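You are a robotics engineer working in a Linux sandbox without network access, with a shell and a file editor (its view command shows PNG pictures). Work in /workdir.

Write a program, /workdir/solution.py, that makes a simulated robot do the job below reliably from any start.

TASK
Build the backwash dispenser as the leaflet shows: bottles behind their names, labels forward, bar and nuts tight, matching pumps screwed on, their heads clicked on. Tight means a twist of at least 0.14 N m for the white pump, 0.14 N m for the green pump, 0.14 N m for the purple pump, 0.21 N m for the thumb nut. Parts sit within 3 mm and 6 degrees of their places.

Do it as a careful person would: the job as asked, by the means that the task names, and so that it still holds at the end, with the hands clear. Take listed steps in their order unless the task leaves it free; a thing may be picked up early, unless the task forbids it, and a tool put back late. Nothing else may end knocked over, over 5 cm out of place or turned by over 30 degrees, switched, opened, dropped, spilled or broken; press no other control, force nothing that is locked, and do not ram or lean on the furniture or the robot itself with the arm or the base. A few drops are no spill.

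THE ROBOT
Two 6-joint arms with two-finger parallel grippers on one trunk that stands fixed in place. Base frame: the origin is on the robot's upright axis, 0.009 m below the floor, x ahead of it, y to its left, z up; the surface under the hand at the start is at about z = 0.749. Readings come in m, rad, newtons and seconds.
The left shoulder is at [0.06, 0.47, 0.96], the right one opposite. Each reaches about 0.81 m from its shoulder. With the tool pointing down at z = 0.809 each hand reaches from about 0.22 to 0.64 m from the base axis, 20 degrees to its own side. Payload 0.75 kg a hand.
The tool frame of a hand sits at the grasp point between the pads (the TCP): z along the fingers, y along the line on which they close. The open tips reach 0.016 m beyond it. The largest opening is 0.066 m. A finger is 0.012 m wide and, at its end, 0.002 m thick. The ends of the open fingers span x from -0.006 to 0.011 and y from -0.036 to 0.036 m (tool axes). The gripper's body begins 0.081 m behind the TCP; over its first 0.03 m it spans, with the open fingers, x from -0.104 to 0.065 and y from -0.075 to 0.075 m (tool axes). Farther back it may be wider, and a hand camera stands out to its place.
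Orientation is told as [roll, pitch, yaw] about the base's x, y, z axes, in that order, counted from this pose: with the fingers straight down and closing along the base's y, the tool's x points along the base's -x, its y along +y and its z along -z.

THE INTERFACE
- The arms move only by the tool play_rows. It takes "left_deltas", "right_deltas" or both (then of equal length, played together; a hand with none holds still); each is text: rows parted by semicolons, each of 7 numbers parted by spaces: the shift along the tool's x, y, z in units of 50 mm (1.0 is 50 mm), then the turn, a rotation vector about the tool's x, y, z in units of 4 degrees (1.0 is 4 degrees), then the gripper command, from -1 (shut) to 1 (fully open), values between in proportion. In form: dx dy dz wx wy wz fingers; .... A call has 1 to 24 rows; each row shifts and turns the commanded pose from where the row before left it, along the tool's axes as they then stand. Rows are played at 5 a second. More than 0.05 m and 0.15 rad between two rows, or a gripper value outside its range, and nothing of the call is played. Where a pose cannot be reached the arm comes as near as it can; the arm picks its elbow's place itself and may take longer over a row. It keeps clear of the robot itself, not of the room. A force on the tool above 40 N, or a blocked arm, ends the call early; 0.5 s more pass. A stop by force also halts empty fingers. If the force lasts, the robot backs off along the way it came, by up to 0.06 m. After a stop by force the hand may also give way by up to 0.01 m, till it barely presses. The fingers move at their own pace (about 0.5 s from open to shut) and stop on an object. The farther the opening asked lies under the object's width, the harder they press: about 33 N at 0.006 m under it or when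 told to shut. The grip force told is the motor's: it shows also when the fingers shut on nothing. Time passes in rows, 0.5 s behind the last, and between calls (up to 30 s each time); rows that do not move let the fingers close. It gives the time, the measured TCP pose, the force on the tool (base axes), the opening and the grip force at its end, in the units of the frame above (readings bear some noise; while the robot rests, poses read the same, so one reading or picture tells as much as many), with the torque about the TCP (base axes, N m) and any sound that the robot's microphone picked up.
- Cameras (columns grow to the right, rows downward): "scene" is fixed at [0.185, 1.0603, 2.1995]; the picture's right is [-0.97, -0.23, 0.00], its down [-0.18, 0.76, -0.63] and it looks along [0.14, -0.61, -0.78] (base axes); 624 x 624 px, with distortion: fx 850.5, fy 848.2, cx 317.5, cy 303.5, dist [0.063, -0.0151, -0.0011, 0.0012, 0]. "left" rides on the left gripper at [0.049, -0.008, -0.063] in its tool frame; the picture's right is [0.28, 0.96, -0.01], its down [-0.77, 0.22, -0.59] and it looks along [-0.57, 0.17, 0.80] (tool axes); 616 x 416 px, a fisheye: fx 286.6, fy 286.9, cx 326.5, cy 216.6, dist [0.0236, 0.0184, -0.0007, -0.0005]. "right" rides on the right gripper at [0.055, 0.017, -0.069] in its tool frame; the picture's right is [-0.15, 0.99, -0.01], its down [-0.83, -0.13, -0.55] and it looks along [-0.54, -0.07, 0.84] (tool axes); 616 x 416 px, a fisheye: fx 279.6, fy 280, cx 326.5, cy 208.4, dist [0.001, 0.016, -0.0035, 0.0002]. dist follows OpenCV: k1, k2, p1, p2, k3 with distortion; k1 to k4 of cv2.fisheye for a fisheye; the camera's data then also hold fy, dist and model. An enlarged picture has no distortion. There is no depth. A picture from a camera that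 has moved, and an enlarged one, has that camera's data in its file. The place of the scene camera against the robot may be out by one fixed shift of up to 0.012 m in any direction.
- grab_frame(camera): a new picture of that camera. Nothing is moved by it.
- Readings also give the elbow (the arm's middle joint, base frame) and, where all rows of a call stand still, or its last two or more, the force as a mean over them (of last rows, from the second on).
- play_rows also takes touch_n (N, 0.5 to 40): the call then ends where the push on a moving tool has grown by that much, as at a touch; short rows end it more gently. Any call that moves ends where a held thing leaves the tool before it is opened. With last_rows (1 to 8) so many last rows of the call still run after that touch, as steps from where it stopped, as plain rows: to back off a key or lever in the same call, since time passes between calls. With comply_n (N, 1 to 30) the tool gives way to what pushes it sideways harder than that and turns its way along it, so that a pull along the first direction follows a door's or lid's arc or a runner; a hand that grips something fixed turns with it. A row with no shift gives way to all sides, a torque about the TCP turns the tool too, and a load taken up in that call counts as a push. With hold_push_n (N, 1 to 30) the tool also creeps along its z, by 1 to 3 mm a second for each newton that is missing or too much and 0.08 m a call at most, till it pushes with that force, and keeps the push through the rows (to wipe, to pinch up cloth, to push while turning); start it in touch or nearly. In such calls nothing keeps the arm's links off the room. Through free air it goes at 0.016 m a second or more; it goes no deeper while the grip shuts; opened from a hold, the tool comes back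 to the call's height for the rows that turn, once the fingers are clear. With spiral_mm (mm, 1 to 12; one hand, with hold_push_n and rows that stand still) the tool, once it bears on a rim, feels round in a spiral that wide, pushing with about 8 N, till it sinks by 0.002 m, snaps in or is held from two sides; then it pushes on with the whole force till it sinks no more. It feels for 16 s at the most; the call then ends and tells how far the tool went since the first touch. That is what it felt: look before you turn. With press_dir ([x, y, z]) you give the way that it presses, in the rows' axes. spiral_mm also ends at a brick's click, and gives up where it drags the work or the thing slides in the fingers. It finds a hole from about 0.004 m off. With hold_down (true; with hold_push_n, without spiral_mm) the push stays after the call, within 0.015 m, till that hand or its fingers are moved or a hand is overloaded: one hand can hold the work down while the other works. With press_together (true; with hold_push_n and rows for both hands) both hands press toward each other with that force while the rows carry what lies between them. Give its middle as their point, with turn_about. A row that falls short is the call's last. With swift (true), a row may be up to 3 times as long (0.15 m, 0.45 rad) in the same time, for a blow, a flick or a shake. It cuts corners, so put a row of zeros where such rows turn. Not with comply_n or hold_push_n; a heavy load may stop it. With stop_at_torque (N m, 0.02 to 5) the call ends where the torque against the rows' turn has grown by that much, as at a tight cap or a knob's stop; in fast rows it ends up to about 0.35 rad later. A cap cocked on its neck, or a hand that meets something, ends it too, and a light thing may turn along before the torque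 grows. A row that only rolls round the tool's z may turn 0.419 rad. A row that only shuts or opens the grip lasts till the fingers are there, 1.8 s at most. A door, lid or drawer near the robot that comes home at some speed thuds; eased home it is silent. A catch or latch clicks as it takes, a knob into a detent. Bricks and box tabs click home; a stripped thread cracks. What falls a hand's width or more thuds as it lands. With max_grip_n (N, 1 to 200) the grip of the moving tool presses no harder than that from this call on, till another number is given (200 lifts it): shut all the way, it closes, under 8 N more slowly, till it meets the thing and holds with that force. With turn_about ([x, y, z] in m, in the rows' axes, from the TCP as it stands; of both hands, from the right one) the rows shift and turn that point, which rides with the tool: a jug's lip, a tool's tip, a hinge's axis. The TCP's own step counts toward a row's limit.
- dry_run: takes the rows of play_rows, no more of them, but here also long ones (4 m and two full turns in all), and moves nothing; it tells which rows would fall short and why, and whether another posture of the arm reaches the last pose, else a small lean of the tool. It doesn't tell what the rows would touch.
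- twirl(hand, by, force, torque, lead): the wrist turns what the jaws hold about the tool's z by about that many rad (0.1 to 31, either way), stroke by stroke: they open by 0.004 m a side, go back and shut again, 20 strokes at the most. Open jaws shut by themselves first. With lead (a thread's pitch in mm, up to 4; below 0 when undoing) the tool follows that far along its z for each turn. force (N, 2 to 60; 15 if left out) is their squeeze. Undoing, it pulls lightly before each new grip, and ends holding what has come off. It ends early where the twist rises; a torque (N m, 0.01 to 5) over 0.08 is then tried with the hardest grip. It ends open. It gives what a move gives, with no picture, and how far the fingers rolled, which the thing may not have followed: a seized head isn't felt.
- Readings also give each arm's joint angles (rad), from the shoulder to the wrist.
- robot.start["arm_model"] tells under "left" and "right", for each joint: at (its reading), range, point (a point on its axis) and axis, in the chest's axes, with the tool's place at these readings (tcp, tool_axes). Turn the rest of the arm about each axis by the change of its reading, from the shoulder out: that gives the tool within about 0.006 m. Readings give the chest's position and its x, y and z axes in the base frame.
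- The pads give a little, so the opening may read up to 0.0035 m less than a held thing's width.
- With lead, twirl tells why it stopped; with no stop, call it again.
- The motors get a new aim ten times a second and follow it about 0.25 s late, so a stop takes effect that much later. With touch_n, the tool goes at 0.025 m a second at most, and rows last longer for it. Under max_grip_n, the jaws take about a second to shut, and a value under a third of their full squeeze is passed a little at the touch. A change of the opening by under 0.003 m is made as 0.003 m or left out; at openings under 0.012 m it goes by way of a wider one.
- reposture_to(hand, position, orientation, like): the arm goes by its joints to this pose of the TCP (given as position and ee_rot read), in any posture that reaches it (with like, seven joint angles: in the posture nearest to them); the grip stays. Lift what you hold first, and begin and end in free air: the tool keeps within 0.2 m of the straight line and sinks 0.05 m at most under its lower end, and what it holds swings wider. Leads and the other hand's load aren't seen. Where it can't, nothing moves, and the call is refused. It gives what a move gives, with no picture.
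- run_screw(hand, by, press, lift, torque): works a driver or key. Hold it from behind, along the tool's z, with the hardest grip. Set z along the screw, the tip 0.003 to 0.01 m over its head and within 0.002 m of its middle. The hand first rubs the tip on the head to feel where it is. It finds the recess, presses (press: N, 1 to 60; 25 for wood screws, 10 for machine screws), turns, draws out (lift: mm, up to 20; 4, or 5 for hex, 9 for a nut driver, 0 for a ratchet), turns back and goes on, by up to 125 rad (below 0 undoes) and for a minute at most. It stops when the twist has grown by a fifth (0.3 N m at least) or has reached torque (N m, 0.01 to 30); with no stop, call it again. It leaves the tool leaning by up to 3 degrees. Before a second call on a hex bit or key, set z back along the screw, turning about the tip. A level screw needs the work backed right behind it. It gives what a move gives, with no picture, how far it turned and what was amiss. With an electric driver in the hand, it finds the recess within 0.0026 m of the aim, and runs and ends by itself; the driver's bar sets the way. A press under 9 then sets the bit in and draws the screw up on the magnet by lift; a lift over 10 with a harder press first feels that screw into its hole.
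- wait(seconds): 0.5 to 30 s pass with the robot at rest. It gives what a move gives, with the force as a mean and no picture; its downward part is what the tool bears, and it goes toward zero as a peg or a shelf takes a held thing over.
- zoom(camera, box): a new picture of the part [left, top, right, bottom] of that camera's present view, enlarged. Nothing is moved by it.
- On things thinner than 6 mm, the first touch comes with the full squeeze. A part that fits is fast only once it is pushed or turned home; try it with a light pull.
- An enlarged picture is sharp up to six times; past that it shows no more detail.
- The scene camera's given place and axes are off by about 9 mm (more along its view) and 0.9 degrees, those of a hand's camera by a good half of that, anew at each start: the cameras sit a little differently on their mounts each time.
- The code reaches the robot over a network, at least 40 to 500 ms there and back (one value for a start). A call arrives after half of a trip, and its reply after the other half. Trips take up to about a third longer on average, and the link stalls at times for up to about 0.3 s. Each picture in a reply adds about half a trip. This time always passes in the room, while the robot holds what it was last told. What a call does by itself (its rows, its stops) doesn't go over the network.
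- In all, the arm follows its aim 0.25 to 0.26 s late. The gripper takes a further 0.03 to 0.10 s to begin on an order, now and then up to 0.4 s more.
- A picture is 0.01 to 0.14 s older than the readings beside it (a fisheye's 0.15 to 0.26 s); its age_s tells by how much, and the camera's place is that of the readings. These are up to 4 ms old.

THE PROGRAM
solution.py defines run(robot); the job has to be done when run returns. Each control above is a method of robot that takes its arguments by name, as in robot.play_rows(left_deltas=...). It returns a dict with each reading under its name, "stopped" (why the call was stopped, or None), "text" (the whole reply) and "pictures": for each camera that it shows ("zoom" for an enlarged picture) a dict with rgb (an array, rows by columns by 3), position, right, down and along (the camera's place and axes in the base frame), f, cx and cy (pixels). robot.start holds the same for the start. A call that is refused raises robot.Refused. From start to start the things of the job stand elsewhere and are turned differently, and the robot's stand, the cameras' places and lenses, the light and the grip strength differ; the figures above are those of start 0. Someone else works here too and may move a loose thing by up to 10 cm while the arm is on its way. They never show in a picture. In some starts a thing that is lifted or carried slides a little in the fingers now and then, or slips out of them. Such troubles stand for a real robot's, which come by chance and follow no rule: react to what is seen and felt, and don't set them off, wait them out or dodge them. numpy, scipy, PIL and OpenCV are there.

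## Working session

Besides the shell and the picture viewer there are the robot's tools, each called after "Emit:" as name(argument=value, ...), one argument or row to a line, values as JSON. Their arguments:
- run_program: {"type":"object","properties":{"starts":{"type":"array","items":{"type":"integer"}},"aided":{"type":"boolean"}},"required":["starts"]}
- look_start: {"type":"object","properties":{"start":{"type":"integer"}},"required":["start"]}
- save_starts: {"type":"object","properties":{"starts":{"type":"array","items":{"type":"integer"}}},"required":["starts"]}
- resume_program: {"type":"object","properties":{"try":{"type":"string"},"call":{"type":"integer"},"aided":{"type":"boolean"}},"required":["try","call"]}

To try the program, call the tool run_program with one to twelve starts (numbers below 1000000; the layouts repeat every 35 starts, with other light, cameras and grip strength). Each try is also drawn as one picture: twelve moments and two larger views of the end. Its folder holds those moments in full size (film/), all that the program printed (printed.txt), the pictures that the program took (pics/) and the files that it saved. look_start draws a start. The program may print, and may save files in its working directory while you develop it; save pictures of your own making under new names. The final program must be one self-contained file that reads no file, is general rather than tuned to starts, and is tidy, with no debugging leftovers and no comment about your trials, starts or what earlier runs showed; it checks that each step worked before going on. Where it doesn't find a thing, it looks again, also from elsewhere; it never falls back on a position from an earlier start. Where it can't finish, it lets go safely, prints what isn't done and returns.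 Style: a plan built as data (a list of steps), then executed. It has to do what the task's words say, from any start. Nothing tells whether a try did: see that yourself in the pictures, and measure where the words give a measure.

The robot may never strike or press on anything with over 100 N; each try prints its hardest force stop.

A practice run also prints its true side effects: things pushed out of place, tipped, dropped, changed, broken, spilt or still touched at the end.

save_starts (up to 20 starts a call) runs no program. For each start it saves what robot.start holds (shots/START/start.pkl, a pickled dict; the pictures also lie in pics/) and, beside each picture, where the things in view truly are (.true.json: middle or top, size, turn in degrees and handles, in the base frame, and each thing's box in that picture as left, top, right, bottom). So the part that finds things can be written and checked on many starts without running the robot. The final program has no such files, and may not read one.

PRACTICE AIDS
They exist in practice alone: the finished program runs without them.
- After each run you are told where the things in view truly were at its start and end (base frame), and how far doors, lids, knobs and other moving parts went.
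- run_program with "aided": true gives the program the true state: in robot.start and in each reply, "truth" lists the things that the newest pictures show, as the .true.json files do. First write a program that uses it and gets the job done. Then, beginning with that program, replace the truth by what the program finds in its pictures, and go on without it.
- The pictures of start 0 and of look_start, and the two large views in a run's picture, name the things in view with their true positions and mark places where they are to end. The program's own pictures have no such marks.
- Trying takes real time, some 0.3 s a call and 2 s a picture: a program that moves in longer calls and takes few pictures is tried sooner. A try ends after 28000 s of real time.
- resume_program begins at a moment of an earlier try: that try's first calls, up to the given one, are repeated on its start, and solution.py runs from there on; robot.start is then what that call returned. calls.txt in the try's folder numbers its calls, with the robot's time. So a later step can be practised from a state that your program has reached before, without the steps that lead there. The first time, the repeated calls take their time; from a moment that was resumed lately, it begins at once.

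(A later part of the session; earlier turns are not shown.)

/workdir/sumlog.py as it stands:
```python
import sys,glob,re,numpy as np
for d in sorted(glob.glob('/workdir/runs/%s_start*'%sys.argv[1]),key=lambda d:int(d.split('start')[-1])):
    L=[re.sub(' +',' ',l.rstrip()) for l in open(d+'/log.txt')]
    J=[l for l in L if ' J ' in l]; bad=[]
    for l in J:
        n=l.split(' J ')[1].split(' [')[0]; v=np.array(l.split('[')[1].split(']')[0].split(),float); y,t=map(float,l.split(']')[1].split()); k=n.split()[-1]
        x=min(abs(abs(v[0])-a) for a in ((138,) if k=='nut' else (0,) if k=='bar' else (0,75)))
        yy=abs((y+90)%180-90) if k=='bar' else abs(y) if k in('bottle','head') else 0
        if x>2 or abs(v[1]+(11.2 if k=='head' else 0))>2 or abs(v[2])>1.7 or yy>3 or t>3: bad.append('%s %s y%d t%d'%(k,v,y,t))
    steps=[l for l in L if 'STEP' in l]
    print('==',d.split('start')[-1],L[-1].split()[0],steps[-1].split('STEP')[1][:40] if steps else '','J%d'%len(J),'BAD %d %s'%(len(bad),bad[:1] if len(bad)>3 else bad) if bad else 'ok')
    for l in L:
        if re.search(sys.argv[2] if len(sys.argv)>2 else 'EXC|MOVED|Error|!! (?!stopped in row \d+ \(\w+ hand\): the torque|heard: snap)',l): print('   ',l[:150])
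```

Emit:
run_program(
  starts=[50,51,52,53,54,55,56,57],
  aided=true,
)

```text
start 50: the program ran to its end; ended at 2544 s after 1458 calls; force stops 0; side effects: none; picture: runs/037_start50/film.png
truly, at the start (base frame, m): dispenser base middle [0.504, 0.116, 0.802], turned -177.0 degrees; white shampoo bottle middle [0.656, 0.399, 0.8], turned -103.0 degrees; green conditioner bottle middle [0.5, 0.3, 0.8], turned -11.0 degrees; purple toner bottle middle [0.544, 0.416, 0.8], turned -69.0 degrees; locking bar middle [0.419, 0.417, 0.753], turned -106.0 degrees; white pump middle [0.678, -0.082, 0.817], turned -4.0 degrees; white pump head middle [0.637, -0.302, 0.749], turned -154.0 degrees; green pump middle [0.662, -0.21, 0.817], turned -123.0 degrees; green pump head middle [0.407, -0.095, 0.749], turned -95.0 degrees; purple pump middle [0.67, -0.146, 0.817], turned 3.0 degrees; purple pump head middle [0.517, -0.034, 0.749], turned 33.0 degrees; thumb nut middle [0.503, -0.29, 0.746], turned -139.0 degrees; thumb nut middle [0.383, -0.225, 0.746], turned -81.0 degrees; pump stand middle [0.67, -0.146, 0.791], turned -97.0 degrees
truly, at the end (base frame, m): dispenser base middle [0.366, -0.027, 0.802], turned -84.0 degrees; white shampoo bottle middle [0.358, 0.051, 0.813], turned -85.0 degrees; green conditioner bottle middle [0.367, -0.026, 0.813], turned -84.0 degrees; purple toner bottle middle [0.374, -0.104, 0.813], turned -84.0 degrees; locking bar middle [0.366, -0.027, 0.849], turned -84.0 degrees; white pump middle [0.358, 0.051, 0.835], turned -11.0 degrees; white pump head middle [0.347, 0.05, 0.899], turned -84.0 degrees; green pump middle [0.367, -0.026, 0.835], turned -38.0 degrees; green pump head middle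 [0.356, -0.027, 0.899], turned -82.0 degrees; purple pump middle [0.374, -0.104, 0.835], turned 112.0 degrees; purple pump head middle [0.363, -0.106, 0.899], turned -82.0 degrees; thumb nut middle [0.351, 0.117, 0.86], turned 51.0 degrees; thumb nut middle [0.381, -0.17, 0.86], turned 115.0 degrees

start 51: the program ran to its end; ended at 856 s after 625 calls; force stops 0; side effects: bw bar was dropped, not set down; picture: runs/037_start51/film.png
truly, at the start (base frame, m): dispenser base middle [0.409, -0.109, 0.804], turned 142.0 degrees; white shampoo bottle middle [0.433, 0.118, 0.803], turned -92.0 degrees; green conditioner bottle middle [0.472, 0.239, 0.803], turned -39.0 degrees; purple toner bottle middle [0.407, 0.33, 0.803], turned -131.0 degrees; locking bar middle [0.29, 0.212, 0.76], turned 102.0 degrees; white pump middle [0.605, -0.351, 0.819], turned 24.0 degrees; white pump head middle [0.417, -0.304, 0.755], turned 13.0 degrees; green pump middle [0.616, -0.23, 0.819], turned 125.0 degrees; green pump head middle [0.471, -0.351, 0.755], turned -30.0 degrees; purple pump middle [0.611, -0.29, 0.819], turned 152.0 degrees; purple pump head middle [0.43, -0.452, 0.755], turned -75.0 degrees; thumb nut middle [0.294, -0.313, 0.752], turned -62.0 degrees; thumb nut middle [0.413, -0.517, 0.752], turned -126.0 degrees; bar rest middle [0.288, 0.215, 0.751], turned -98.0 degrees; leaflet middle [0.691, 0.054, 0.881], turned -71.0 degrees; pump stand middle [0.611, -0.29, 0.794], turned -95.0 degrees
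truly, at the end (base frame, m): dispenser base middle [0.34, -0.04, 0.804], turned 119.0 degrees; white shampoo bottle middle [0.375, -0.104, 0.814], turned 119.0 degrees; green conditioner bottle middle [0.34, -0.041, 0.814], turned 119.0 degrees; purple toner bottle middle [0.305, 0.023, 0.814], turned 119.0 degrees; locking bar middle [0.569, 0.423, 0.748], turned -176.0 degrees; white pump middle [0.605, -0.351, 0.819], turned 24.0 degrees; white pump head middle [0.417, -0.304, 0.755], turned 13.0 degrees; green pump middle [0.616, -0.23, 0.819], turned 125.0 degrees; green pump head middle [0.471, -0.351, 0.755], turned -30.0 degrees; purple pump middle [0.611, -0.29, 0.819], turned 152.0 degrees; purple pump head middle [0.43, -0.452, 0.755], turned -75.0 degrees; thumb nut middle [0.294, -0.313, 0.752], turned -62.0 degrees; thumb nut middle [0.413, -0.517, 0.752], turned -126.0 degrees
While trying to lay the locking bar on: the fingers don't get round the bar.
While trying to lay the locking bar on: the bar slipped out of the fingers.
While trying to lay the locking bar on: the fingers don't get round the bar.
While trying to lay the locking bar on: the fingers don't get round the bar.
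While trying to lay the locking bar on: the fingers don't get round the bar.
While trying to lay the locking bar on: the fingers don't get round the bar.
Stopped: too many tries went wrong. Not done: lay the locking bar on; screw thumb nut 1 tight; screw thumb nut 2 tight; screw the white pump tight; screw the green pump tight; screw the purple pump tight; click the white head on; click the green head on; click the purple head on

start 52: the program ran to its end; ended at 309 s after 167 calls; force stops 0; side effects: none; picture: runs/037_start52/film.png
truly, at the start (base frame, m): dispenser base middle [0.587, -0.038, 0.81], turned 80.0 degrees; white shampoo bottle middle [0.577, 0.368, 0.809], turned -76.0 degrees; green conditioner bottle middle [0.65, 0.295, 0.809], turned -112.0 degrees; purple toner bottle middle [0.545, 0.201, 0.809], turned 105.0 degrees; locking bar middle [0.464, 0.236, 0.762], turned -112.0 degrees; white pump middle [0.606, -0.421, 0.826], turned -96.0 degrees; white pump head middle [0.353, -0.162, 0.758], turned -33.0 degrees; green pump middle [0.652, -0.375, 0.826], turned -80.0 degrees; green pump head middle [0.445, -0.405, 0.758], turned -133.0 degrees; purple pump middle [0.698, -0.328, 0.826], turned -167.0 degrees; purple pump head middle [0.367, -0.327, 0.758], turned -83.0 degrees; thumb nut middle [0.412, -0.193, 0.754], turned -105.0 degrees; thumb nut middle [0.407, -0.268, 0.754], turned -76.0 degrees; bar rest middle [0.463, 0.232, 0.753], turned -95.0 degrees
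truly, at the end (base frame, m): dispenser base middle [0.587, -0.038, 0.81], turned 80.0 degrees; white shampoo bottle middle [0.577, 0.368, 0.809], turned -76.0 degrees; green conditioner bottle middle [0.65, 0.295, 0.809], turned -112.0 degrees; purple toner bottle middle [0.545, 0.201, 0.809], turned 105.0 degrees; locking bar middle [0.464, 0.236, 0.762], turned -112.0 degrees; white pump middle [0.606, -0.421, 0.826], turned -96.0 degrees; white pump head middle [0.472, -0.29, 0.756], turned 30.0 degrees; green pump middle [0.652, -0.375, 0.826], turned -80.0 degrees; green pump head middle [0.445, -0.405, 0.758], turned -133.0 degrees; purple pump middle [0.698, -0.328, 0.826], turned -167.0 degrees; purple pump head middle [0.367, -0.327, 0.758], turned -83.0 degrees; thumb nut middle [0.412, -0.193, 0.754], turned -105.0 degrees; thumb nut middle [0.463, -0.256, 0.754], turned -76.0 degrees
While trying to bring the base within reach: the white head didn't stay where it was put.
Stopped: the nut is nowhere to be seen. Not done: bring the base within reach; read the names on the base; stand the white bottle behind its name; stand the green bottle behind its name; stand the purple bottle behind its name; lay the locking bar on; screw thumb nut 1 tight; screw thumb nut 2 tight; screw the white pump tight; screw the green pump tight; screw the purple pump tight; click the white head on; click the green head on; click the purple head on

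start 53: the program ran to its end; ended at 888 s after 682 calls; force stops 0; side effects: none; picture: runs/037_start53/film.png
truly, at the start (base frame, m): dispenser base middle [0.481, -0.073, 0.793], turned 164.0 degrees; white shampoo bottle middle [0.622, 0.25, 0.792], turned -111.0 degrees; green conditioner bottle middle [0.535, 0.328, 0.792], turned -12.0 degrees; purple toner bottle middle [0.492, 0.142, 0.792], turned -70.0 degrees; locking bar middle [0.347, 0.284, 0.751], turned -68.0 degrees; white pump middle [0.569, -0.323, 0.807], turned 78.0 degrees; white pump head middle [0.438, -0.489, 0.747], turned 24.0 degrees; green pump middle [0.597, -0.435, 0.807], turned -126.0 degrees; green pump head middle [0.436, -0.239, 0.747], turned 120.0 degrees; purple pump middle [0.583, -0.379, 0.807], turned 102.0 degrees; purple pump head middle [0.46, -0.419, 0.747], turned -117.0 degrees; thumb nut middle [0.305, -0.234, 0.744], turned 77.0 degrees; thumb nut middle [0.343, -0.278, 0.744], turned -37.0 degrees; pump stand middle [0.583, -0.379, 0.784], turned -76.0 degrees; bar rest middle [0.352, 0.281, 0.743], turned -56.0 degrees
truly, at the end (base frame, m): dispenser base middle [0.324, -0.026, 0.793], turned 116.0 degrees; white shampoo bottle middle [0.355, -0.089, 0.803], turned 117.0 degrees; green conditioner bottle middle [0.324, -0.027, 0.803], turned 116.0 degrees; purple toner bottle middle [0.294, 0.035, 0.803], turned 116.0 degrees; locking bar middle [0.324, -0.027, 0.835], turned 116.0 degrees; white pump middle [0.569, -0.323, 0.807], turned 78.0 degrees; white pump head middle [0.438, -0.489, 0.747], turned 24.0 degrees; green pump middle [0.597, -0.435, 0.807], turned -126.0 degrees; green pump head middle [0.436, -0.239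, 0.747], turned 120.0 degrees; purple pump middle [0.583, -0.379, 0.807], turned 102.0 degrees; purple pump head middle [0.46, -0.419, 0.747], turned -117.0 degrees; thumb nut middle [0.38, -0.141, 0.845], turned -89.0 degrees; thumb nut middle [0.343, -0.278, 0.744], turned -37.0 degrees
While trying to lay the locking bar on: the bar slipped out of the fingers.
While trying to lay the locking bar on: the bar doesn't sit right.
While trying to screw thumb nut 1 tight: the fingers missed the nut.
While trying to screw thumb nut 1 tight: the fingers missed the nut.
While trying to screw thumb nut 1 tight: the fingers missed the nut.
While trying to screw thumb nut 1 tight: the fingers missed the nut.
While trying to screw thumb nut 1 tight: the fingers missed the nut.
While trying to screw thumb nut 1 tight: the fingers missed the nut.
Stopped: too many tries went wrong. Not done: screw thumb nut 1 tight; screw thumb nut 2 tight; screw the white pump tight; screw the green pump tight; screw the purple pump tight; click the white head on; click the green head on; click the purple head on

start 54: the program ran to its end; ended at 1669 s after 1256 calls; force stops 0; side effects: none; picture: runs/037_start54/film.png
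truly, at the start (base frame, m): dispenser base middle [0.465, 0.002, 0.806], turned -178.0 degrees; white shampoo bottle middle [0.528, 0.271, 0.805], turned -124.0 degrees; green conditioner bottle middle [0.48, 0.112, 0.805], turned -148.0 degrees; purple toner bottle middle [0.593, 0.332, 0.805], turned -107.0 degrees; locking bar middle [0.361, 0.313, 0.759], turned 114.0 degrees; white pump middle [0.584, -0.293, 0.822], turned 131.0 degrees; white pump head middle [0.519, -0.165, 0.755], turned -32.0 degrees; green pump middle [0.589, -0.356, 0.822], turned 163.0 degrees; green pump head middle [0.388, -0.212, 0.755], turned -91.0 degrees; purple pump middle [0.594, -0.42, 0.822], turned 49.0 degrees; purple pump head middle [0.341, -0.362, 0.755], turned -120.0 degrees; thumb nut middle [0.311, -0.111, 0.751], turned -101.0 degrees; thumb nut middle [0.461, -0.315, 0.751], turned -83.0 degrees; bar rest middle [0.362, 0.315, 0.75], turned -61.0 degrees; pump stand middle [0.589, -0.356, 0.795], turned -86.0 degrees
truly, at the end (base frame, m): dispenser base middle [0.312, -0.034, 0.806], turned -84.0 degrees; white shampoo bottle middle [0.304, 0.043, 0.817], turned -84.0 degrees; green conditioner bottle middle [0.311, -0.034, 0.817], turned -83.0 degrees; purple toner bottle middle [0.32, -0.111, 0.817], turned -84.0 degrees; locking bar middle [0.312, -0.034, 0.853], turned -83.0 degrees; white pump middle [0.304, 0.043, 0.839], turned -46.0 degrees; white pump head middle [0.293, 0.042, 0.902], turned -84.0 degrees; green pump middle [0.311, -0.034, 0.839], turned -26.0 degrees; green pump head middle [0.3, -0.036, 0.902], turned -83.0 degrees; purple pump middle [0.32, -0.111, 0.839], turned -129.0 degrees; purple pump head middle [0.309, -0.113,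 0.902], turned -83.0 degrees; thumb nut middle [0.327, -0.175, 0.863], turned -50.0 degrees; thumb nut middle [0.296, 0.108, 0.863], turned 143.0 degrees

start 55: the program ran to its end; ended at 1301 s after 975 calls; force stops 0; side effects: none; picture: runs/037_start55/film.png
truly, at the start (base frame, m): dispenser base middle [0.438, -0.057, 0.789], turned -4.0 degrees; white shampoo bottle middle [0.578, 0.185, 0.788], turned -70.0 degrees; green conditioner bottle middle [0.703, 0.295, 0.788], turned -124.0 degrees; purple toner bottle middle [0.587, 0.325, 0.788], turned -64.0 degrees; locking bar middle [0.431, 0.297, 0.747], turned -116.0 degrees; white pump middle [0.563, -0.216, 0.804], turned -127.0 degrees; white pump head middle [0.448, -0.271, 0.742], turned 157.0 degrees; green pump middle [0.558, -0.274, 0.804], turned -80.0 degrees; green pump head middle [0.344, -0.353, 0.742], turned 93.0 degrees; purple pump middle [0.553, -0.332, 0.804], turned 174.0 degrees; purple pump head middle [0.379, -0.254, 0.742], turned -68.0 degrees; thumb nut middle [0.342, -0.17, 0.739], turned -103.0 degrees; thumb nut middle [0.499, -0.406, 0.739], turned -115.0 degrees; pump stand middle [0.558, -0.274, 0.78], turned -95.0 degrees; bar rest middle [0.435, 0.297, 0.738], turned -134.0 degrees; leaflet middle [0.735, -0.159, 0.859], turned -95.0 degrees
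truly, at the end (base frame, m): dispenser base middle [0.316, -0.037, 0.789], turned -93.0 degrees; white shampoo bottle middle [0.32, 0.032, 0.799], turned -93.0 degrees; green conditioner bottle middle [0.315, -0.038, 0.799], turned -93.0 degrees; purple toner bottle middle [0.312, -0.108, 0.799], turned -92.0 degrees; locking bar middle [0.315, -0.038, 0.832], turned 87.0 degrees; white pump middle [0.563, -0.216, 0.804], turned -127.0 degrees; white pump head middle [0.448, -0.271, 0.742], turned 157.0 degrees; green pump middle [0.558, -0.274, 0.804], turned -80.0 degrees; green pump head middle [0.344, -0.353, 0.742], turned 93.0 degrees; purple pump middle [0.553, -0.332, 0.804], turned 174.0 degrees; purple pump head middle [0.379, -0.254, 0.742], turned -68.0 degrees; thumb nut middle [0.309, -0.167, 0.842], turned 75.0 degrees; thumb nut middle [0.322, 0.092, 0.842], turned -15.0 degrees
While trying to screw thumb nut 2 tight: the nut isn't screwed down.
While trying to screw thumb nut 2 tight: the nut isn't screwed down.
While trying to screw thumb nut 2 tight: the nut isn't screwed down.
While trying to screw thumb nut 2 tight: the nut isn't screwed down.
While trying to screw thumb nut 2 tight: the nut isn't screwed down.
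While trying to screw thumb nut 2 tight: the nut isn't screwed down.
Stopped: too many tries went wrong. Not done: screw thumb nut 2 tight; screw the white pump tight; screw the green pump tight; screw the purple pump tight; click the white head on; click the green head on; click the purple head on

start 56: the program ran to its end; ended at 1867 s after 1369 calls; force stops 0; side effects: none; picture: runs/037_start56/film.png
truly, at the start (base frame, m): dispenser base middle [0.436, -0.011, 0.797], turned -162.0 degrees; white shampoo bottle middle [0.635, 0.226, 0.796], turned -113.0 degrees; green conditioner bottle middle [0.573, 0.139, 0.796], turned 119.0 degrees; purple toner bottle middle [0.626, 0.325, 0.796], turned -97.0 degrees; locking bar middle [0.383, 0.273, 0.752], turned 87.0 degrees; white pump middle [0.454, -0.34, 0.812], turned -90.0 degrees; white pump head middle [0.33, -0.319, 0.747], turned 105.0 degrees; green pump middle [0.446, -0.402, 0.812], turned 110.0 degrees; green pump head middle [0.271, -0.231, 0.747], turned -26.0 degrees; purple pump middle [0.463, -0.279, 0.812], turned -23.0 degrees; purple pump head middle [0.361, -0.272, 0.747], turned 75.0 degrees; thumb nut middle [0.415, -0.154, 0.744], turned -65.0 degrees; thumb nut middle [0.263, -0.429, 0.744], turned -133.0 degrees; pump stand middle [0.454, -0.34, 0.787], turned -98.0 degrees; bar rest middle [0.385, 0.277, 0.743], turned -87.0 degrees; leaflet middle [0.73, -0.1, 0.864], turned -97.0 degrees
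truly, at the end (base frame, m): dispenser base middle [0.315, -0.052, 0.797], turned -104.0 degrees; white shampoo bottle middle [0.333, 0.02, 0.808], turned -104.0 degrees; green conditioner bottle middle [0.315, -0.052, 0.808], turned -104.0 degrees; purple toner bottle middle [0.296, -0.124, 0.808], turned -104.0 degrees; locking bar middle [0.314, -0.053, 0.843], turned -104.0 degrees; white pump middle [0.333, 0.02, 0.829], turned -60.0 degrees; white pump head middle [0.323, 0.023, 0.89], turned -105.0 degrees; green pump middle [0.315, -0.052, 0.829], turned 147.0 degrees; green pump head middle [0.305, -0.05, 0.89], turned -104.0 degrees; purple pump middle [0.296, -0.124, 0.829], turned -8.0 degrees; purple pump head middle [0.286, -0.121, 0.89], turned -105.0 degrees; thumb nut middle [0.281, -0.186, 0.853], turned -135.0 degrees; thumb nut middle [0.349, 0.081, 0.853], turned 8.0 degrees
While trying to screw thumb nut 2 tight: the nut is not where it was.
While trying to screw thumb nut 2 tight: the nut isn't screwed down.

start 57: the program ran to its end; ended at 1841 s after 1361 calls; force stops 2, the hardest at 40 N; side effects: none; picture: runs/037_start57/film.png
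truly, at the start (base frame, m): dispenser base middle [0.486, -0.151, 0.801], turned -93.0 degrees; white shampoo bottle middle [0.568, 0.198, 0.799], turned -111.0 degrees; green conditioner bottle middle [0.555, 0.112, 0.799], turned -84.0 degrees; purple toner bottle middle [0.503, 0.285, 0.799], turned 179.0 degrees; locking bar middle [0.356, 0.096, 0.751], turned 82.0 degrees; white pump middle [0.505, -0.498, 0.816], turned 163.0 degrees; white pump head middle [0.403, -0.505, 0.748], turned 85.0 degrees; green pump middle [0.549, -0.449, 0.816], turned -167.0 degrees; green pump head middle [0.309, -0.405, 0.748], turned -61.0 degrees; purple pump middle [0.592, -0.4, 0.816], turned -145.0 degrees; purple pump head middle [0.345, -0.539, 0.748], turned -138.0 degrees; thumb nut middle [0.261, -0.242, 0.744], turned -95.0 degrees; thumb nut middle [0.243, -0.396, 0.744], turned -99.0 degrees; bar rest middle [0.355, 0.095, 0.742], turned -106.0 degrees; pump stand middle [0.549, -0.449, 0.789], turned -132.0 degrees
truly, at the end (base frame, m): dispenser base middle [0.446, -0.234, 0.801], turned -76.0 degrees; white shampoo bottle middle [0.426, -0.156, 0.812], turned -76.0 degrees; green conditioner bottle middle [0.446, -0.233, 0.812], turned -76.0 degrees; purple toner bottle middle [0.466, -0.31, 0.812], turned -76.0 degrees; locking bar middle [0.445, -0.234, 0.849], turned 104.0 degrees; white pump middle [0.426, -0.156, 0.834], turned -56.0 degrees; white pump head middle [0.415, -0.159, 0.899], turned -77.0 degrees; green pump middle [0.446, -0.233, 0.834], turned -34.0 degrees; green pump head middle [0.435, -0.236, 0.899], turned -76.0 degrees; purple pump middle [0.466, -0.31, 0.834], turned -27.0 degrees; purple pump head middle [0.455, -0.313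, 0.899], turned -76.0 degrees; thumb nut middle [0.409, -0.092, 0.859], turned -137.0 degrees; thumb nut middle [0.482, -0.375, 0.859], turned -149.0 degrees
While trying to bring the base within reach: the base didn't follow the pull.
While trying to screw the purple pump tight: the purple pump isn't screwed down.
```

```bash
cd /workdir; python3 sumlog.py 037
```

```text
== 50 1458/2543  15 click the purple head on cpu55 J12 BAD 1 ['head [ 74.9 -10.8   1.8] y2 t3']
== 51 625/856  7 lay the locking bar on cpu43 J12 BAD 9 ['bar [ 300.7 -434.6 -102.9] y65 t0']
    152/243 !! stopped in row 8 (left hand): the held thing left the tool; the commanded pose is now the measured one
    181/286 !! stopped in row 1 (right hand): the held thing left the tool; the commanded pose is now the measured one
    408/561 EXC Setback the fingers don't get round the bar
    453/620 !! stopped in row 5 (left hand): the held thing left the tool; the commanded pose is now the measured one
    454/622 EXC Setback the bar slipped out of the fingers
    498/682 EXC Setback the fingers don't get round the bar
    540/738 EXC Setback the fingers don't get round the bar
    582/795 EXC Setback the fingers don't get round the bar
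    623/851 EXC Setback the fingers don't get round the bar
== 52 167/305  2 bring the base within reach cpu22 J12 BAD 12 ['bar [235.6 159.9 -91. ] y168 t0']
    64/138 MOVED nut [ 463. -257. 754.] 0
    91/174 EXC Setback the white head didn't stay where it was put
    166/305 EXC in recover Failed the nut is nowhere to be seen
== 53 682/888  8 screw thumb nut 1 tight cpu34 J12 BAD 7 ['head [-503.5  108.6 -142.1] y-92 t0']
    332/449 !! stopped in row 6 (left hand): the held thing left the tool; the commanded pose is now the measured one
    333/451 EXC Setback the bar slipped out of the fingers
    416/552 EXC Setback the bar doesn't sit right
    574/769 !! stopped in row 1 (right hand): the held thing left the tool; the commanded pose is now the measured one
    584/786 EXC Setback the fingers missed the nut
    587/789 MOVED dispenser base [-4. -5. 0.] yaw -3.0 tilt 0 since 474
    587/789 MOVED white shampoo bottle [-6. -7. 0.] yaw -4.0 tilt 0 since 474
    587/789 MOVED green conditioner bottle [-4. -4. 0.] yaw -3.0 tilt 0 since 474
    587/789 MOVED locking bar [-4. -5. 0.] yaw -3.0 tilt 0 since 474
    603/805 EXC Setback the fingers missed the nut
    621/822 EXC Setback the fingers missed the nut
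    640/840 EXC Setback the fingers missed the nut
    660/860 EXC Setback the fingers missed the nut
    679/879 EXC Setback the fingers missed the nut
== 54 1256/1669  15 click the purple head on cpu48 J12 ok
== 55 975/1301  9 screw thumb nut 2 tight cpu34 J12 BAD 6 ['head [ 240.7  152.9 -142.5] y-110 t0']
    810/1131 EXC Setback the nut isn't screwed down
    840/1161 EXC Setback the nut isn't screwed down
    865/1187 EXC Setback the nut isn't screwed down
    890/1213 EXC Setback the nut isn't screwed down
    922/1244 !! stopped in row 1 (left hand): the held thing left the tool; the commanded pose is now the measured one
    942/1265 EXC Setback the nut isn't screwed down
    972/1295 EXC Setback the nut isn't screwed down
== 56 1369/1866  15 click the purple head on cpu45 J12 ok
    160/248 !! stopped in row 4 (right hand): the held thing left the tool; the commanded pose is now the measured one
    616/872 MOVED nut [ 263. -521. 744.] 0
    616/872 EXC Setback the nut is not where it was
    768/1119 EXC Setback the nut isn't screwed down
== 57 1361/1841  15 click the purple head on cpu55 J12 ok
    82/148 !! stops so far: 1 | stopped in row 11 (left hand): the arm was blocked; the commanded pose is now the measured one
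    83/151 !! stops so far: 2, the hardest at 40 N | stopped in row 14 (left hand): the force on the tool passed its limit at 40 N (the readings are from 
    84/155 !! stops so far: 3, the hardest at 40 N | stopped in row 14 (left hand): the arm was blocked; the commanded pose is now the measured one
    85/159 !! stops so far: 4, the hardest at 40 N | stopped in row 14 (left hand): the arm was blocked; the commanded pose is now the measured one
    86/162 !! stops so far: 5, the hardest at 40 N | stopped in row 14 (left hand): the arm was blocked; the commanded pose is now the measured one
    87/164 !! stops so far: 5, the hardest at 40 N
    88/165 !! stops so far: 5, the hardest at 40 N
    89/167 !! stops so far: 5, the hardest at 40 N
    90/169 !! stops so far: 5, the hardest at 40 N
    93/174 !! stops so far: 5, the hardest at 40 N
    94/176 !! stops so far: 5, the hardest at 40 N
    96/177 !! stops so far: 5, the hardest at 40 N
    97/179 !! stops so far: 5, the hardest at 40 N
    98/180 !! stops so far: 5, the hardest at 40 N
    99/181 !! stops so far: 5, the hardest at 40 N
    100/182 !! stops so far: 5, the hardest at 40 N
    101/183 !! stops so far: 5, the hardest at 40 N
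    102/184 !! stops so far: 5, the hardest at 40 N
    103/185 !! stops so far: 5, the hardest at 40 N
    104/186 !! stops so far: 5, the hardest at 40 N
    105/187 !! stops so far: 5, the hardest at 40 N
    106/188 !! stops so far: 5, the hardest at 40 N
    107/189 !! stops so far: 5, the hardest at 40 N
    108/191 !! stops so far: 5, the hardest at 40 N
    109/194 !! stops so far: 6, the hardest at 40 N | stopped in row 10 (left hand): the arm was blocked; the commanded pose is now the measured one
    110/198 !! stops so far: 7, the hardest at 40 N | stopped in row 14 (left hand): the arm was blocked; the commanded pose is now the measured one
    111/202 !! stops so far: 8, the hardest at 40 N | stopped in row 14 (left hand): the arm was blocked; the commanded pose is now the measured one
    112/205 !! stops so far: 9, the hardest at 40 N | stopped in row 14 (left hand): the arm was blocked; the commanded pose is now the measured one
    113/209 !! stops so far: 10, the hardest at 40 N | stopped in row 14 (left hand): the arm was blocked; the commanded pose is now the measured one
    114/211 !! stops so far: 10, the hardest at 40 N
    115/212 !! stops so far: 10, the hardest at 40 N
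    116/214 !! stops so far: 10, the hardest at 40 N
    117/216 !! stops so far: 10, the hardest at 40 N
    120/221 !! stops so far: 10, the hardest at 40 N
    121/223 !! stops so far: 10, the hardest at 40 N
    123/224 !! stops so far: 10, the hardest at 40 N
    124/226 !! stops so far: 10, the hardest at 40 N
    125/227 !! stops so far: 10, the hardest at 40 N
    126/228 !! stops so far: 10, the hardest at 40 N
    127/229 !! stops so far: 10, the hardest at 40 N
    128/230 !! stops so far: 10, the hardest at 40 N
    129/231 !! stops so far: 10, the hardest at 40 N
    130/232 !! stops so far: 10, the hardest at 40 N
    131/233 !! stops so far: 10, the hardest at 40 N
    132/234 !! stops so far: 10, the hardest at 40 N
    133/235 !! stops so far: 10, the hardest at 40 N
    134/236 !! stops so far: 10, the hardest at 40 N
    135/237 !! stops so far: 10, the hardest at 40 N
    136/239 !! stops so far: 10, the hardest at 40 N
    137/240 !! stops so far: 10, the hardest at 40 N
    138/243 !! stops so far: 11, the hardest at 40 N | stopped in row 9 (left hand): the force on the tool passed its limit at 40 N (the readings are from
    139/246 !! stops so far: 11, the hardest at 40 N
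    140/250 !! stops so far: 11, the hardest at 40 N
    141/251 !! stops so far: 12, the hardest at 40 N | stopped in row 2 (left hand): the arm was blocked; the commanded pose is now the measured one
    142/254 !! stops so far: 12, the hardest at 40 N
    143/256 !! stops so far: 12, the hardest at 40 N
    144/257 !! stops so far: 12, the hardest at 40 N
    145/260 !! stops so far: 13, the hardest at 40 N | stopped in row 9 (left hand): the arm was blocked (hand on something outside); the commanded pose i
    146/262 !! stops so far: 13, the hardest at 40 N
    147/264 !! stops so far: 13, the hardest at 40 N
    149/264 EXC Setback the base didn't follow the pull
    150/269 !! stops so far: 13, the hardest at 40 N
    152/272 !! stops so far: 13, the hardest at 40 N
    154/275 !! stops so far: 13, the hardest at 40 N
    156/278 !! stops so far: 13, the hardest at 40 N
    158/283 !! stops so far: 13, the hardest at 40 N
    159/286 !! stops so far: 13, the hardest at 40 N
    161/289 !! stops so far: 13, the hardest at 40 N
    163/292 !! stops so far: 13, the hardest at 40 N
    165/294 !! stops so far: 13, the hardest at 40 N
    167/300 !! stops so far: 13, the hardest at 40 N
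    174/308 !! stops so far: 13, the hardest at 40 N
    175/313 !! stops so far: 13, the hardest at 40 N
    176/315 !! stops so far: 13, the hardest at 40 N
    178/316 !! stops so far: 13, the hardest at 40 N
    179/317 !! stops so far: 13, the hardest at 40 N
    180/318 !! stops so far: 13, the hardest at 40 N
    181/320 !! stops so far: 13, the hardest at 40 N
    182/320 !! stops so far: 13, the hardest at 40 N
    183/322 !! stops so far: 13, the hardest at 40 N
    184/322 !! stops so far: 13, the hardest at 40 N
    185/323 !! stops so far: 13, the hardest at 40 N
    186/324 !! stops so far: 13, the hardest at 40 N
    187/325 !! stops so far: 13, the hardest at 40 N
    188/326 !! stops so far: 13, the hardest at 40 N
    189/328 !! stops so far: 13, the hardest at 40 N
    190/328 !! stops so far: 13, the hardest at 40 N
    191/329 !! stops so far: 13, the hardest at 40 N
    192/331 !! stops so far: 13, the hardest at 40 N
    193/332 !! stops so far: 13, the hardest at 40 N
    194/334 !! stops so far: 13, the hardest at 40 N
    195/336 !! stops so far: 13, the hardest at 40 N
    196/337 !! stops so far: 13, the hardest at 40 N
    197/339 !! stops so far: 13, the hardest at 40 N
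    198/340 !! stops so far: 13, the hardest at 40 N
    199/342 !! stops so far: 13, the hardest at 40 N
    202/349 !! stops so far: 13, the hardest at 40 N
    203/351 !! stops so far: 13, the hardest at 40 N
    205/353 !! stops so far: 13, the hardest at 40 N
    206/358 !! stops so far: 13, the hardest at 40 N
    207/363 !! stops so far: 13, the hardest at 40 N
    208/365 !! stops so far: 13, the hardest at 40 N
    210/367 !! stops so far: 13, the hardest at 40 N
    211/368 !! stops so far: 13, the hardest at 40 N
    212/368 !! stops so far: 13, the hardest at 40 N
    213/370 !! stops so far: 13, the hardest at 40 N
    214/370 !! stops so far: 13, the hardest at 40 N
    215/371 !! stops so far: 13, the hardest at 40 N
    216/372 !! stops so far: 13, the hardest at 40 N
    217/373 !! stops so far: 13, the hardest at 40 N
    218/374 !! stops so far: 13, the hardest at 40 N
    219/375 !! stops so far: 13, the hardest at 40 N
    220/376 !! stops so far: 13, the hardest at 40 N
    221/377 !! stops so far: 13, the hardest at 40 N
    222/378 !! stops so far: 13, the hardest at 40 N
    223/380 !! stops so far: 13, the hardest at 40 N
    224/381 !! stops so far: 13, the hardest at 40 N
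    226/384 !! stops so far: 13, the hardest at 40 N
    227/387 !! stops so far: 13, the hardest at 40 N
    228/390 !! stops so far: 13, the hardest at 40 N
    230/391 !! stops so far: 13, the hardest at 40 N
    231/392 !! stops so far: 13, the hardest at 40 N
    232/393 !! stops so far: 13, the hardest at 40 N
    233/394 !! stops so far: 13, the hardest at 40 N
    234/395 !! stops so far: 13, the hardest at 40 N
    235/396 !! stops so far: 13, the hardest at 40 N
    236/397 !! stops so far: 13, the hardest at 40 N
    237/398 !! stops so far: 13, the hardest at 40 N
    238/399 !! stops so far: 13, the hardest at 40 N
    239/400 !! stops so far: 13, the hardest at 40 N
    240/401 !! stops so far: 13, the hardest at 40 N
    241/402 !! stops so far: 13, the hardest at 40 N
    242/403 !! stops so far: 13, the hardest at 40 N
    243/404 !! stops so far: 13, the hardest at 40 N
    244/406 !! stops so far: 13, the hardest at 40 N
    245/407 !! stops so far: 13, the hardest at 40 N
    247/409 !! stops so far: 13, the hardest at 40 N
    248/414 !! stops so far: 13, the hardest at 40 N
    249/417 !! stops so far: 13, the hardest at 40 N
    250/422 !! stops so far: 13, the hardest at 40 N
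    251/424 !! stops so far: 13, the hardest at 40 N
    253/425 !! stops so far: 13, the hardest at 40 N
    254/426 !! stops so far: 13, the hardest at 40 N
    255/427 !! stops so far: 13, the hardest at 40 N
    256/428 !! stops so far: 13, the hardest at 40 N
    257/429 !! stops so far: 13, the hardest at 40 N
    258/430 !! stops so far: 13, the hardest at 40 N
    259/431 !! stops so far: 13, the hardest at 40 N
    260/432 !! stops so far: 13, the hardest at 40 N
    261/433 !! stops so far: 13, the hardest at 40 N
    262/434 !! stops so far: 13, the hardest at 40 N
    263/435 !! stops so far: 13, the hardest at 40 N
    264/436 !! stops so far: 13, the hardest at 40 N
    265/437 !! stops so far: 13, the hardest at 40 N
    266/438 !! stops so far: 13, the hardest at 40 N
    267/440 !! stops so far: 13, the hardest at 40 N
    269/443 !! stops so far: 13, the hardest at 40 N
    272/445 !! stops so far: 13, the hardest at 40 N
    273/447 !! stops so far: 13, the hardest at 40 N
    274/449 !! stops so far: 13, the hardest at 40 N
    275/450 !! stops so far: 13, the hardest at 40 N
    276/452 !! stops so far: 13, the hardest at 40 N
    277/454 !! stops so far: 13, the hardest at 40 N
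    278/455 !! stops so far: 13, the hardest at 40 N
    281/457 !! stops so far: 13, the hardest at 40 N
    282/458 !! stops so far: 13, the hardest at 40 N
    283/459 !! stops so far: 13, the hardest at 40 N
    284/460 !! stops so far: 13, the hardest at 40 N
    285/461 !! stops so far: 13, the hardest at 40 N
    286/462 !! stops so far: 13, the hardest at 40 N
    287/462 !! stops so far: 13, the hardest at 40 N
    288/463 !! stops so far: 13, the hardest at 40 N
    289/464 !! stops so far: 13, the hardest at 40 N
    290/465 !! stops so far: 13, the hardest at 40 N
    291/466 !! stops so far: 13, the hardest at 40 N
    292/467 !! stops so far: 13, the hardest at 40 N
    293/468 !! stops so far: 13, the hardest at 40 N
    294/469 !! stops so far: 13, the hardest at 40 N
    295/470 !! stops so far: 13, the hardest at 40 N
    296/471 !! stops so far: 13, the hardest at 40 N
    297/471 !! stops so far: 13, the hardest at 40 N
    298/472 !! stops so far: 13, the hardest at 40 N
    299/474 !! stops so far: 13, the hardest at 40 N
    300/475 !! stops so far: 13, the hardest at 40 N
    301/476 !! stops so far: 13, the hardest at 40 N
    304/479 !! stops so far: 13, the hardest at 40 N
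    305/481 !! stops so far: 13, the hardest at 40 N
    306/486 !! stops so far: 13, the hardest at 40 N
    307/488 !! stops so far: 13, the hardest at 40 N
    308/494 !! stops so far: 13, the hardest at 40 N
    309/495 !! stops so far: 13, the hardest at 40 N
    310/496 !! stops so far: 13, the hardest at 40 N
    312/498 !! stops so far: 13, the hardest at 40 N
    313/499 !! stops so far: 13, the hardest at 40 N
    314/500 !! stops so far: 13, the hardest at 40 N
    315/501 !! stops so far: 13, the hardest at 40 N
    316/502 !! stops so far: 13, the hardest at 40 N
    317/503 !! stops so far: 13, the hardest at 40 N
< truncated lines 245-894 >
... 40 N
    1047/1482 !! stops so far: 13, the hardest at 40 N
    1048/1484 !! stops so far: 13, the hardest at 40 N
    1049/1485 !! stops so far: 13, the hardest at 40 N
    1050/1486 !! stops so far: 13, the hardest at 40 N
    1051/1486 !! stops so far: 13, the hardest at 40 N
    1052/1488 !! stops so far: 13, the hardest at 40 N
    1053/1489 !! stops so far: 13, the hardest at 40 N
    1054/1491 !! stops so far: 13, the hardest at 40 N
    1057/1492 !! stops so far: 13, the hardest at 40 N
    1058/1498 !! stops so far: 13, the hardest at 40 N
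    1059/1499 !! stops so far: 13, the hardest at 40 N
    1062/1500 !! stops so far: 13, the hardest at 40 N
    1063/1501 !! stops so far: 13, the hardest at 40 N
    1064/1502 !! stops so far: 13, the hardest at 40 N
    1065/1503 !! stops so far: 13, the hardest at 40 N
    1066/1504 !! stops so far: 13, the hardest at 40 N
    1067/1505 !! stops so far: 13, the hardest at 40 N
    1068/1506 !! stops so far: 13, the hardest at 40 N
    1069/1507 !! stops so far: 13, the hardest at 40 N
    1070/1508 !! stops so far: 13, the hardest at 40 N
    1071/1508 !! stops so far: 13, the hardest at 40 N
    1072/1510 !! stops so far: 13, the hardest at 40 N
    1073/1511 !! stops so far: 13, the hardest at 40 N
    1074/1512 !! stops so far: 13, the hardest at 40 N
    1075/1513 !! stops so far: 13, the hardest at 40 N
    1076/1518 !! stops so far: 13, the hardest at 40 N
    1077/1520 !! stops so far: 13, the hardest at 40 N
    1078/1523 !! stops so far: 13, the hardest at 40 N
    1079/1524 !! stops so far: 13, the hardest at 40 N
    1080/1530 !! stops so far: 13, the hardest at 40 N
    1081/1532 !! stops so far: 13, the hardest at 40 N
    1082/1535 !! stops so far: 13, the hardest at 40 N
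    1083/1536 !! stops so far: 13, the hardest at 40 N
    1084/1537 !! stops so far: 13, the hardest at 40 N
    1085/1537 !! stops so far: 13, the hardest at 40 N
    1086/1538 !! stops so far: 13, the hardest at 40 N
    1087/1540 !! stops so far: 13, the hardest at 40 N
    1088/1542 !! stops so far: 13, the hardest at 40 N | stopped in row 5 (right hand): the torque grew by the amount asked; the commanded pose is now the
    1089/1543 !! stops so far: 13, the hardest at 40 N
    1090/1544 !! stops so far: 13, the hardest at 40 N
    1091/1544 !! stops so far: 13, the hardest at 40 N
    1092/1545 !! stops so far: 13, the hardest at 40 N
    1093/1546 !! stops so far: 13, the hardest at 40 N
    1094/1548 !! stops so far: 13, the hardest at 40 N
    1095/1549 !! stops so far: 13, the hardest at 40 N
    1096/1550 !! stops so far: 13, the hardest at 40 N
    1098/1550 EXC Setback the purple pump isn't screwed down
    1099/1552 !! stops so far: 13, the hardest at 40 N
    1100/1555 !! stops so far: 13, the hardest at 40 N
    1103/1557 !! stops so far: 13, the hardest at 40 N
    1104/1558 !! stops so far: 13, the hardest at 40 N
    1105/1559 !! stops so far: 13, the hardest at 40 N
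    1106/1560 !! stops so far: 13, the hardest at 40 N
    1107/1561 !! stops so far: 13, the hardest at 40 N
    1108/1562 !! stops so far: 13, the hardest at 40 N
    1109/1563 !! stops so far: 13, the hardest at 40 N
    1110/1564 !! stops so far: 13, the hardest at 40 N
    1111/1565 !! stops so far: 13, the hardest at 40 N
    1112/1566 !! stops so far: 13, the hardest at 40 N
    1113/1567 !! stops so far: 13, the hardest at 40 N
    1114/1568 !! stops so far: 13, the hardest at 40 N
    1115/1569 !! stops so far: 13, the hardest at 40 N
    1116/1570 !! stops so far: 13, the hardest at 40 N
    1117/1571 !! stops so far: 13, the hardest at 40 N | stopped in row 3 (right hand): the torque grew by the amount asked; the commanded pose is now the
    1118/1572 !! stops so far: 13, the hardest at 40 N
    1119/1573 !! stops so far: 13, the hardest at 40 N
    1120/1574 !! stops so far: 13, the hardest at 40 N
    1121/1575 !! stops so far: 13, the hardest at 40 N
    1122/1576 !! stops so far: 13, the hardest at 40 N
    1123/1576 !! stops so far: 13, the hardest at 40 N
    1124/1577 !! stops so far: 13, the hardest at 40 N
    1125/1578 !! stops so far: 13, the hardest at 40 N
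    1126/1580 !! stops so far: 13, the hardest at 40 N
    1127/1581 !! stops so far: 13, the hardest at 40 N
    1128/1582 !! stops so far: 13, the hardest at 40 N
    1131/1584 !! stops so far: 13, the hardest at 40 N
    1132/1586 !! stops so far: 13, the hardest at 40 N
    1133/1591 !! stops so far: 13, the hardest at 40 N
    1134/1593 !! stops so far: 13, the hardest at 40 N
    1135/1595 !! stops so far: 13, the hardest at 40 N
    1137/1597 !! stops so far: 13, the hardest at 40 N
    1138/1598 !! stops so far: 13, the hardest at 40 N
    1139/1599 !! stops so far: 13, the hardest at 40 N
    1140/1600 !! stops so far: 13, the hardest at 40 N
    1141/1601 !! stops so far: 13, the hardest at 40 N
    1142/1602 !! stops so far: 13, the hardest at 40 N
    1143/1603 !! stops so far: 13, the hardest at 40 N
    1144/1604 !! stops so far: 13, the hardest at 40 N
    1145/1605 !! stops so far: 13, the hardest at 40 N
    1146/1606 !! stops so far: 13, the hardest at 40 N
    1147/1607 !! stops so far: 13, the hardest at 40 N
    1148/1608 !! stops so far: 13, the hardest at 40 N
    1149/1609 !! stops so far: 13, the hardest at 40 N
    1150/1610 !! stops so far: 13, the hardest at 40 N
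    1151/1612 !! stops so far: 13, the hardest at 40 N
    1152/1613 !! stops so far: 13, the hardest at 40 N
    1154/1615 !! stops so far: 13, the hardest at 40 N
    1155/1621 !! stops so far: 13, the hardest at 40 N
    1156/1622 !! stops so far: 13, the hardest at 40 N
    1157/1624 !! stops so far: 13, the hardest at 40 N
    1160/1626 !! stops so far: 13, the hardest at 40 N
    1161/1628 !! stops so far: 13, the hardest at 40 N
    1162/1629 !! stops so far: 13, the hardest at 40 N
    1165/1630 !! stops so far: 13, the hardest at 40 N
    1166/1632 !! stops so far: 13, the hardest at 40 N
    1167/1633 !! stops so far: 13, the hardest at 40 N
    1168/1634 !! stops so far: 13, the hardest at 40 N
    1169/1634 !! stops so far: 13, the hardest at 40 N
    1170/1636 !! stops so far: 13, the hardest at 40 N
    1171/1636 !! stops so far: 13, the hardest at 40 N
    1172/1637 !! stops so far: 13, the hardest at 40 N
    1173/1638 !! stops so far: 13, the hardest at 40 N
    1174/1639 !! stops so far: 13, the hardest at 40 N
    1175/1640 !! stops so far: 13, the hardest at 40 N
    1176/1641 !! stops so far: 13, the hardest at 40 N
    1177/1642 !! stops so far: 13, the hardest at 40 N
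    1178/1642 !! stops so far: 13, the hardest at 40 N
    1179/1644 !! stops so far: 13, the hardest at 40 N
    1180/1645 !! stops so far: 13, the hardest at 40 N
    1181/1647 !! stops so far: 13, the hardest at 40 N
    1184/1652 !! stops so far: 13, the hardest at 40 N
    1187/1654 !! stops so far: 13, the hardest at 40 N
    1188/1656 !! stops so far: 13, the hardest at 40 N
    1189/1657 !! stops so far: 13, the hardest at 40 N
    1190/1658 !! stops so far: 13, the hardest at 40 N
    1191/1659 !! stops so far: 13, the hardest at 40 N
    1192/1660 !! stops so far: 13, the hardest at 40 N
    1193/1660 !! stops so far: 13, the hardest at 40 N
    1194/1661 !! stops so far: 13, the hardest at 40 N
    1195/1662 !! stops so far: 13, the hardest at 40 N
    1196/1663 !! stops so far: 13, the hardest at 40 N
    1197/1664 !! stops so far: 13, the hardest at 40 N
    1199/1666 !! stops so far: 13, the hardest at 40 N
    1200/1667 !! stops so far: 13, the hardest at 40 N
    1201/1668 !! stops so far: 13, the hardest at 40 N
    1202/1669 !! stops so far: 13, the hardest at 40 N
    1203/1671 !! stops so far: 13, the hardest at 40 N
    1204/1673 !! stops so far: 13, the hardest at 40 N
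    1205/1674 !! stops so far: 13, the hardest at 40 N
    1206/1675 !! stops so far: 13, the hardest at 40 N
    1209/1677 !! stops so far: 13, the hardest at 40 N
    1210/1680 !! stops so far: 13, the hardest at 40 N
    1211/1682 !! stops so far: 13, the hardest at 40 N
    1213/1684 !! stops so far: 13, the hardest at 40 N
    1214/1685 !! stops so far: 13, the hardest at 40 N
    1215/1686 !! stops so far: 13, the hardest at 40 N
    1216/1686 !! stops so far: 13, the hardest at 40 N
    1217/1688 !! stops so far: 13, the hardest at 40 N
    1218/1688 !! stops so far: 13, the hardest at 40 N
    1219/1690 !! stops so far: 13, the hardest at 40 N
    1220/1691 !! stops so far: 13, the hardest at 40 N
    1221/1692 !! stops so far: 13, the hardest at 40 N
    1222/1693 !! stops so far: 13, the hardest at 40 N
    1223/1694 !! stops so far: 13, the hardest at 40 N
    1224/1695 !! stops so far: 13, the hardest at 40 N
    1225/1696 !! stops so far: 13, the hardest at 40 N
    1226/1698 !! stops so far: 13, the hardest at 40 N
    1227/1699 !! stops so far: 13, the hardest at 40 N
    1229/1701 !! stops so far: 13, the hardest at 40 N
    1230/1704 !! stops so far: 13, the hardest at 40 N
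    1233/1705 !! stops so far: 13, the hardest at 40 N
    1234/1707 !! stops so far: 13, the hardest at 40 N
    1235/1708 !! stops so far: 13, the hardest at 40 N
    1238/1709 !! stops so far: 13, the hardest at 40 N
    1239/1711 !! stops so far: 13, the hardest at 40 N
    1240/1712 !! stops so far: 13, the hardest at 40 N
    1241/1713 !! stops so far: 13, the hardest at 40 N
    1242/1714 !! stops so far: 13, the hardest at 40 N
    1243/1715 !! stops so far: 13, the hardest at 40 N
    1244/1716 !! stops so far: 13, the hardest at 40 N
    1245/1717 !! stops so far: 13, the hardest at 40 N
    1246/1718 !! stops so far: 13, the hardest at 40 N
    1247/1719 !! stops so far: 13, the hardest at 40 N
    1248/1720 !! stops so far: 13, the hardest at 40 N
    1249/1721 !! stops so far: 13, the hardest at 40 N
    1250/1722 !! stops so far: 13, the hardest at 40 N
    1251/1723 !! stops so far: 13, the hardest at 40 N
    1252/1724 !! stops so far: 13, the hardest at 40 N
    1253/1724 !! stops so far: 13, the hardest at 40 N
    1254/1725 !! stops so far: 13, the hardest at 40 N
    1255/1726 !! stops so far: 13, the hardest at 40 N
    1256/1727 !! stops so far: 13, the hardest at 40 N
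    1257/1729 !! stops so far: 13, the hardest at 40 N
    1258/1730 !! stops so far: 13, the hardest at 40 N
    1261/1733 !! stops so far: 13, the hardest at 40 N
    1264/1735 !! stops so far: 13, the hardest at 40 N
    1265/1736 !! stops so far: 13, the hardest at 40 N
    1266/1738 !! stops so far: 13, the hardest at 40 N
    1267/1739 !! stops so far: 13, the hardest at 40 N
    1268/1739 !! stops so far: 13, the hardest at 40 N
    1269/1740 !! stops so far: 13, the hardest at 40 N
    1270/1741 !! stops so far: 13, the hardest at 40 N
    1271/1742 !! stops so far: 13, the hardest at 40 N
    1272/1743 !! stops so far: 13, the hardest at 40 N
    1273/1744 !! stops so far: 13, the hardest at 40 N
    1274/1745 !! stops so far: 13, the hardest at 40 N
    1275/1746 !! stops so far: 13, the hardest at 40 N
    1276/1747 !! stops so far: 13, the hardest at 40 N
    1278/1749 !! stops so far: 13, the hardest at 40 N
    1279/1750 !! stops so far: 13, the hardest at 40 N
    1280/1751 !! stops so far: 13, the hardest at 40 N
    1281/1753 !! stops so far: 13, the hardest at 40 N
    1282/1754 !! stops so far: 13, the hardest at 40 N
    1283/1756 !! stops so far: 13, the hardest at 40 N
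    1286/1758 !! stops so far: 13, the hardest at 40 N
    1287/1759 !! stops so far: 13, the hardest at 40 N
    1288/1763 !! stops so far: 13, the hardest at 40 N
    1289/1765 !! stops so far: 13, the hardest at 40 N
    1291/1767 !! stops so far: 13, the hardest at 40 N
    1292/1768 !! stops so far: 13, the hardest at 40 N
    1293/1769 !! stops so far: 13, the hardest at 40 N
    1294/1770 !! stops so far: 13, the hardest at 40 N
    1295/1771 !! stops so far: 13, the hardest at 40 N
    1296/1772 !! stops so far: 13, the hardest at 40 N
    1297/1772 !! stops so far: 13, the hardest at 40 N
    1298/1774 !! stops so far: 13, the hardest at 40 N
    1299/1775 !! stops so far: 13, the hardest at 40 N
    1300/1775 !! stops so far: 13, the hardest at 40 N
    1301/1777 !! stops so far: 13, the hardest at 40 N
    1302/1778 !! stops so far: 13, the hardest at 40 N
    1303/1779 !! stops so far: 13, the hardest at 40 N
    1304/1781 !! stops so far: 13, the hardest at 40 N
    1306/1783 !! stops so far: 13, the hardest at 40 N
    1307/1786 !! stops so far: 13, the hardest at 40 N
    1308/1788 !! stops so far: 13, the hardest at 40 N
    1311/1790 !! stops so far: 13, the hardest at 40 N
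    1312/1791 !! stops so far: 13, the hardest at 40 N
    1313/1792 !! stops so far: 13, the hardest at 40 N
    1316/1794 !! stops so far: 13, the hardest at 40 N
    1317/1795 !! stops so far: 13, the hardest at 40 N
    1318/1796 !! stops so far: 13, the hardest at 40 N
    1319/1797 !! stops so far: 13, the hardest at 40 N
    1320/1798 !! stops so far: 13, the hardest at 40 N
    1321/1799 !! stops so far: 13, the hardest at 40 N
    1322/1799 !! stops so far: 13, the hardest at 40 N
    1323/1800 !! stops so far: 13, the hardest at 40 N
    1324/1802 !! stops so far: 13, the hardest at 40 N
    1325/1802 !! stops so far: 13, the hardest at 40 N
    1326/1803 !! stops so far: 13, the hardest at 40 N
    1327/1804 !! stops so far: 13, the hardest at 40 N
    1328/1805 !! stops so far: 13, the hardest at 40 N
    1329/1806 !! stops so far: 13, the hardest at 40 N
    1330/1807 !! stops so far: 13, the hardest at 40 N
    1331/1809 !! stops so far: 13, the hardest at 40 N
    1332/1810 !! stops so far: 13, the hardest at 40 N
    1335/1812 !! stops so far: 13, the hardest at 40 N
    1338/1815 !! stops so far: 13, the hardest at 40 N
    1339/1816 !! stops so far: 13, the hardest at 40 N
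    1340/1818 !! stops so far: 13, the hardest at 40 N
    1341/1818 !! stops so far: 13, the hardest at 40 N
    1342/1820 !! stops so far: 13, the hardest at 40 N
    1343/1820 !! stops so far: 13, the hardest at 40 N
    1344/1821 !! stops so far: 13, the hardest at 40 N
    1345/1822 !! stops so far: 13, the hardest at 40 N
    1346/1823 !! stops so far: 13, the hardest at 40 N
    1347/1824 !! stops so far: 13, the hardest at 40 N
    1348/1825 !! stops so far: 13, the hardest at 40 N
    1349/1826 !! stops so far: 13, the hardest at 40 N
    1351/1828 !! stops so far: 13, the hardest at 40 N
    1352/1829 !! stops so far: 13, the hardest at 40 N
    1353/1830 !! stops so far: 13, the hardest at 40 N
    1354/1832 !! stops so far: 13, the hardest at 40 N
    1355/1833 !! stops so far: 13, the hardest at 40 N
    1356/1834 !! stops so far: 13, the hardest at 40 N
    1357/1836 !! stops so far: 13, the hardest at 40 N
    1360/1841 !! stops so far: 13, the hardest at 40 N/workdir/sumlog.py:13: SyntaxWarning: invalid escape sequence '\d'
  if re.search(sys.argv[2] if len(sys.argv)>2 else 'EXC|MOVED|Error|!! (?!stopped in row \d+ \(\w+ hand\): the torque|heard: snap)',l): print('   ',l[:150])
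```

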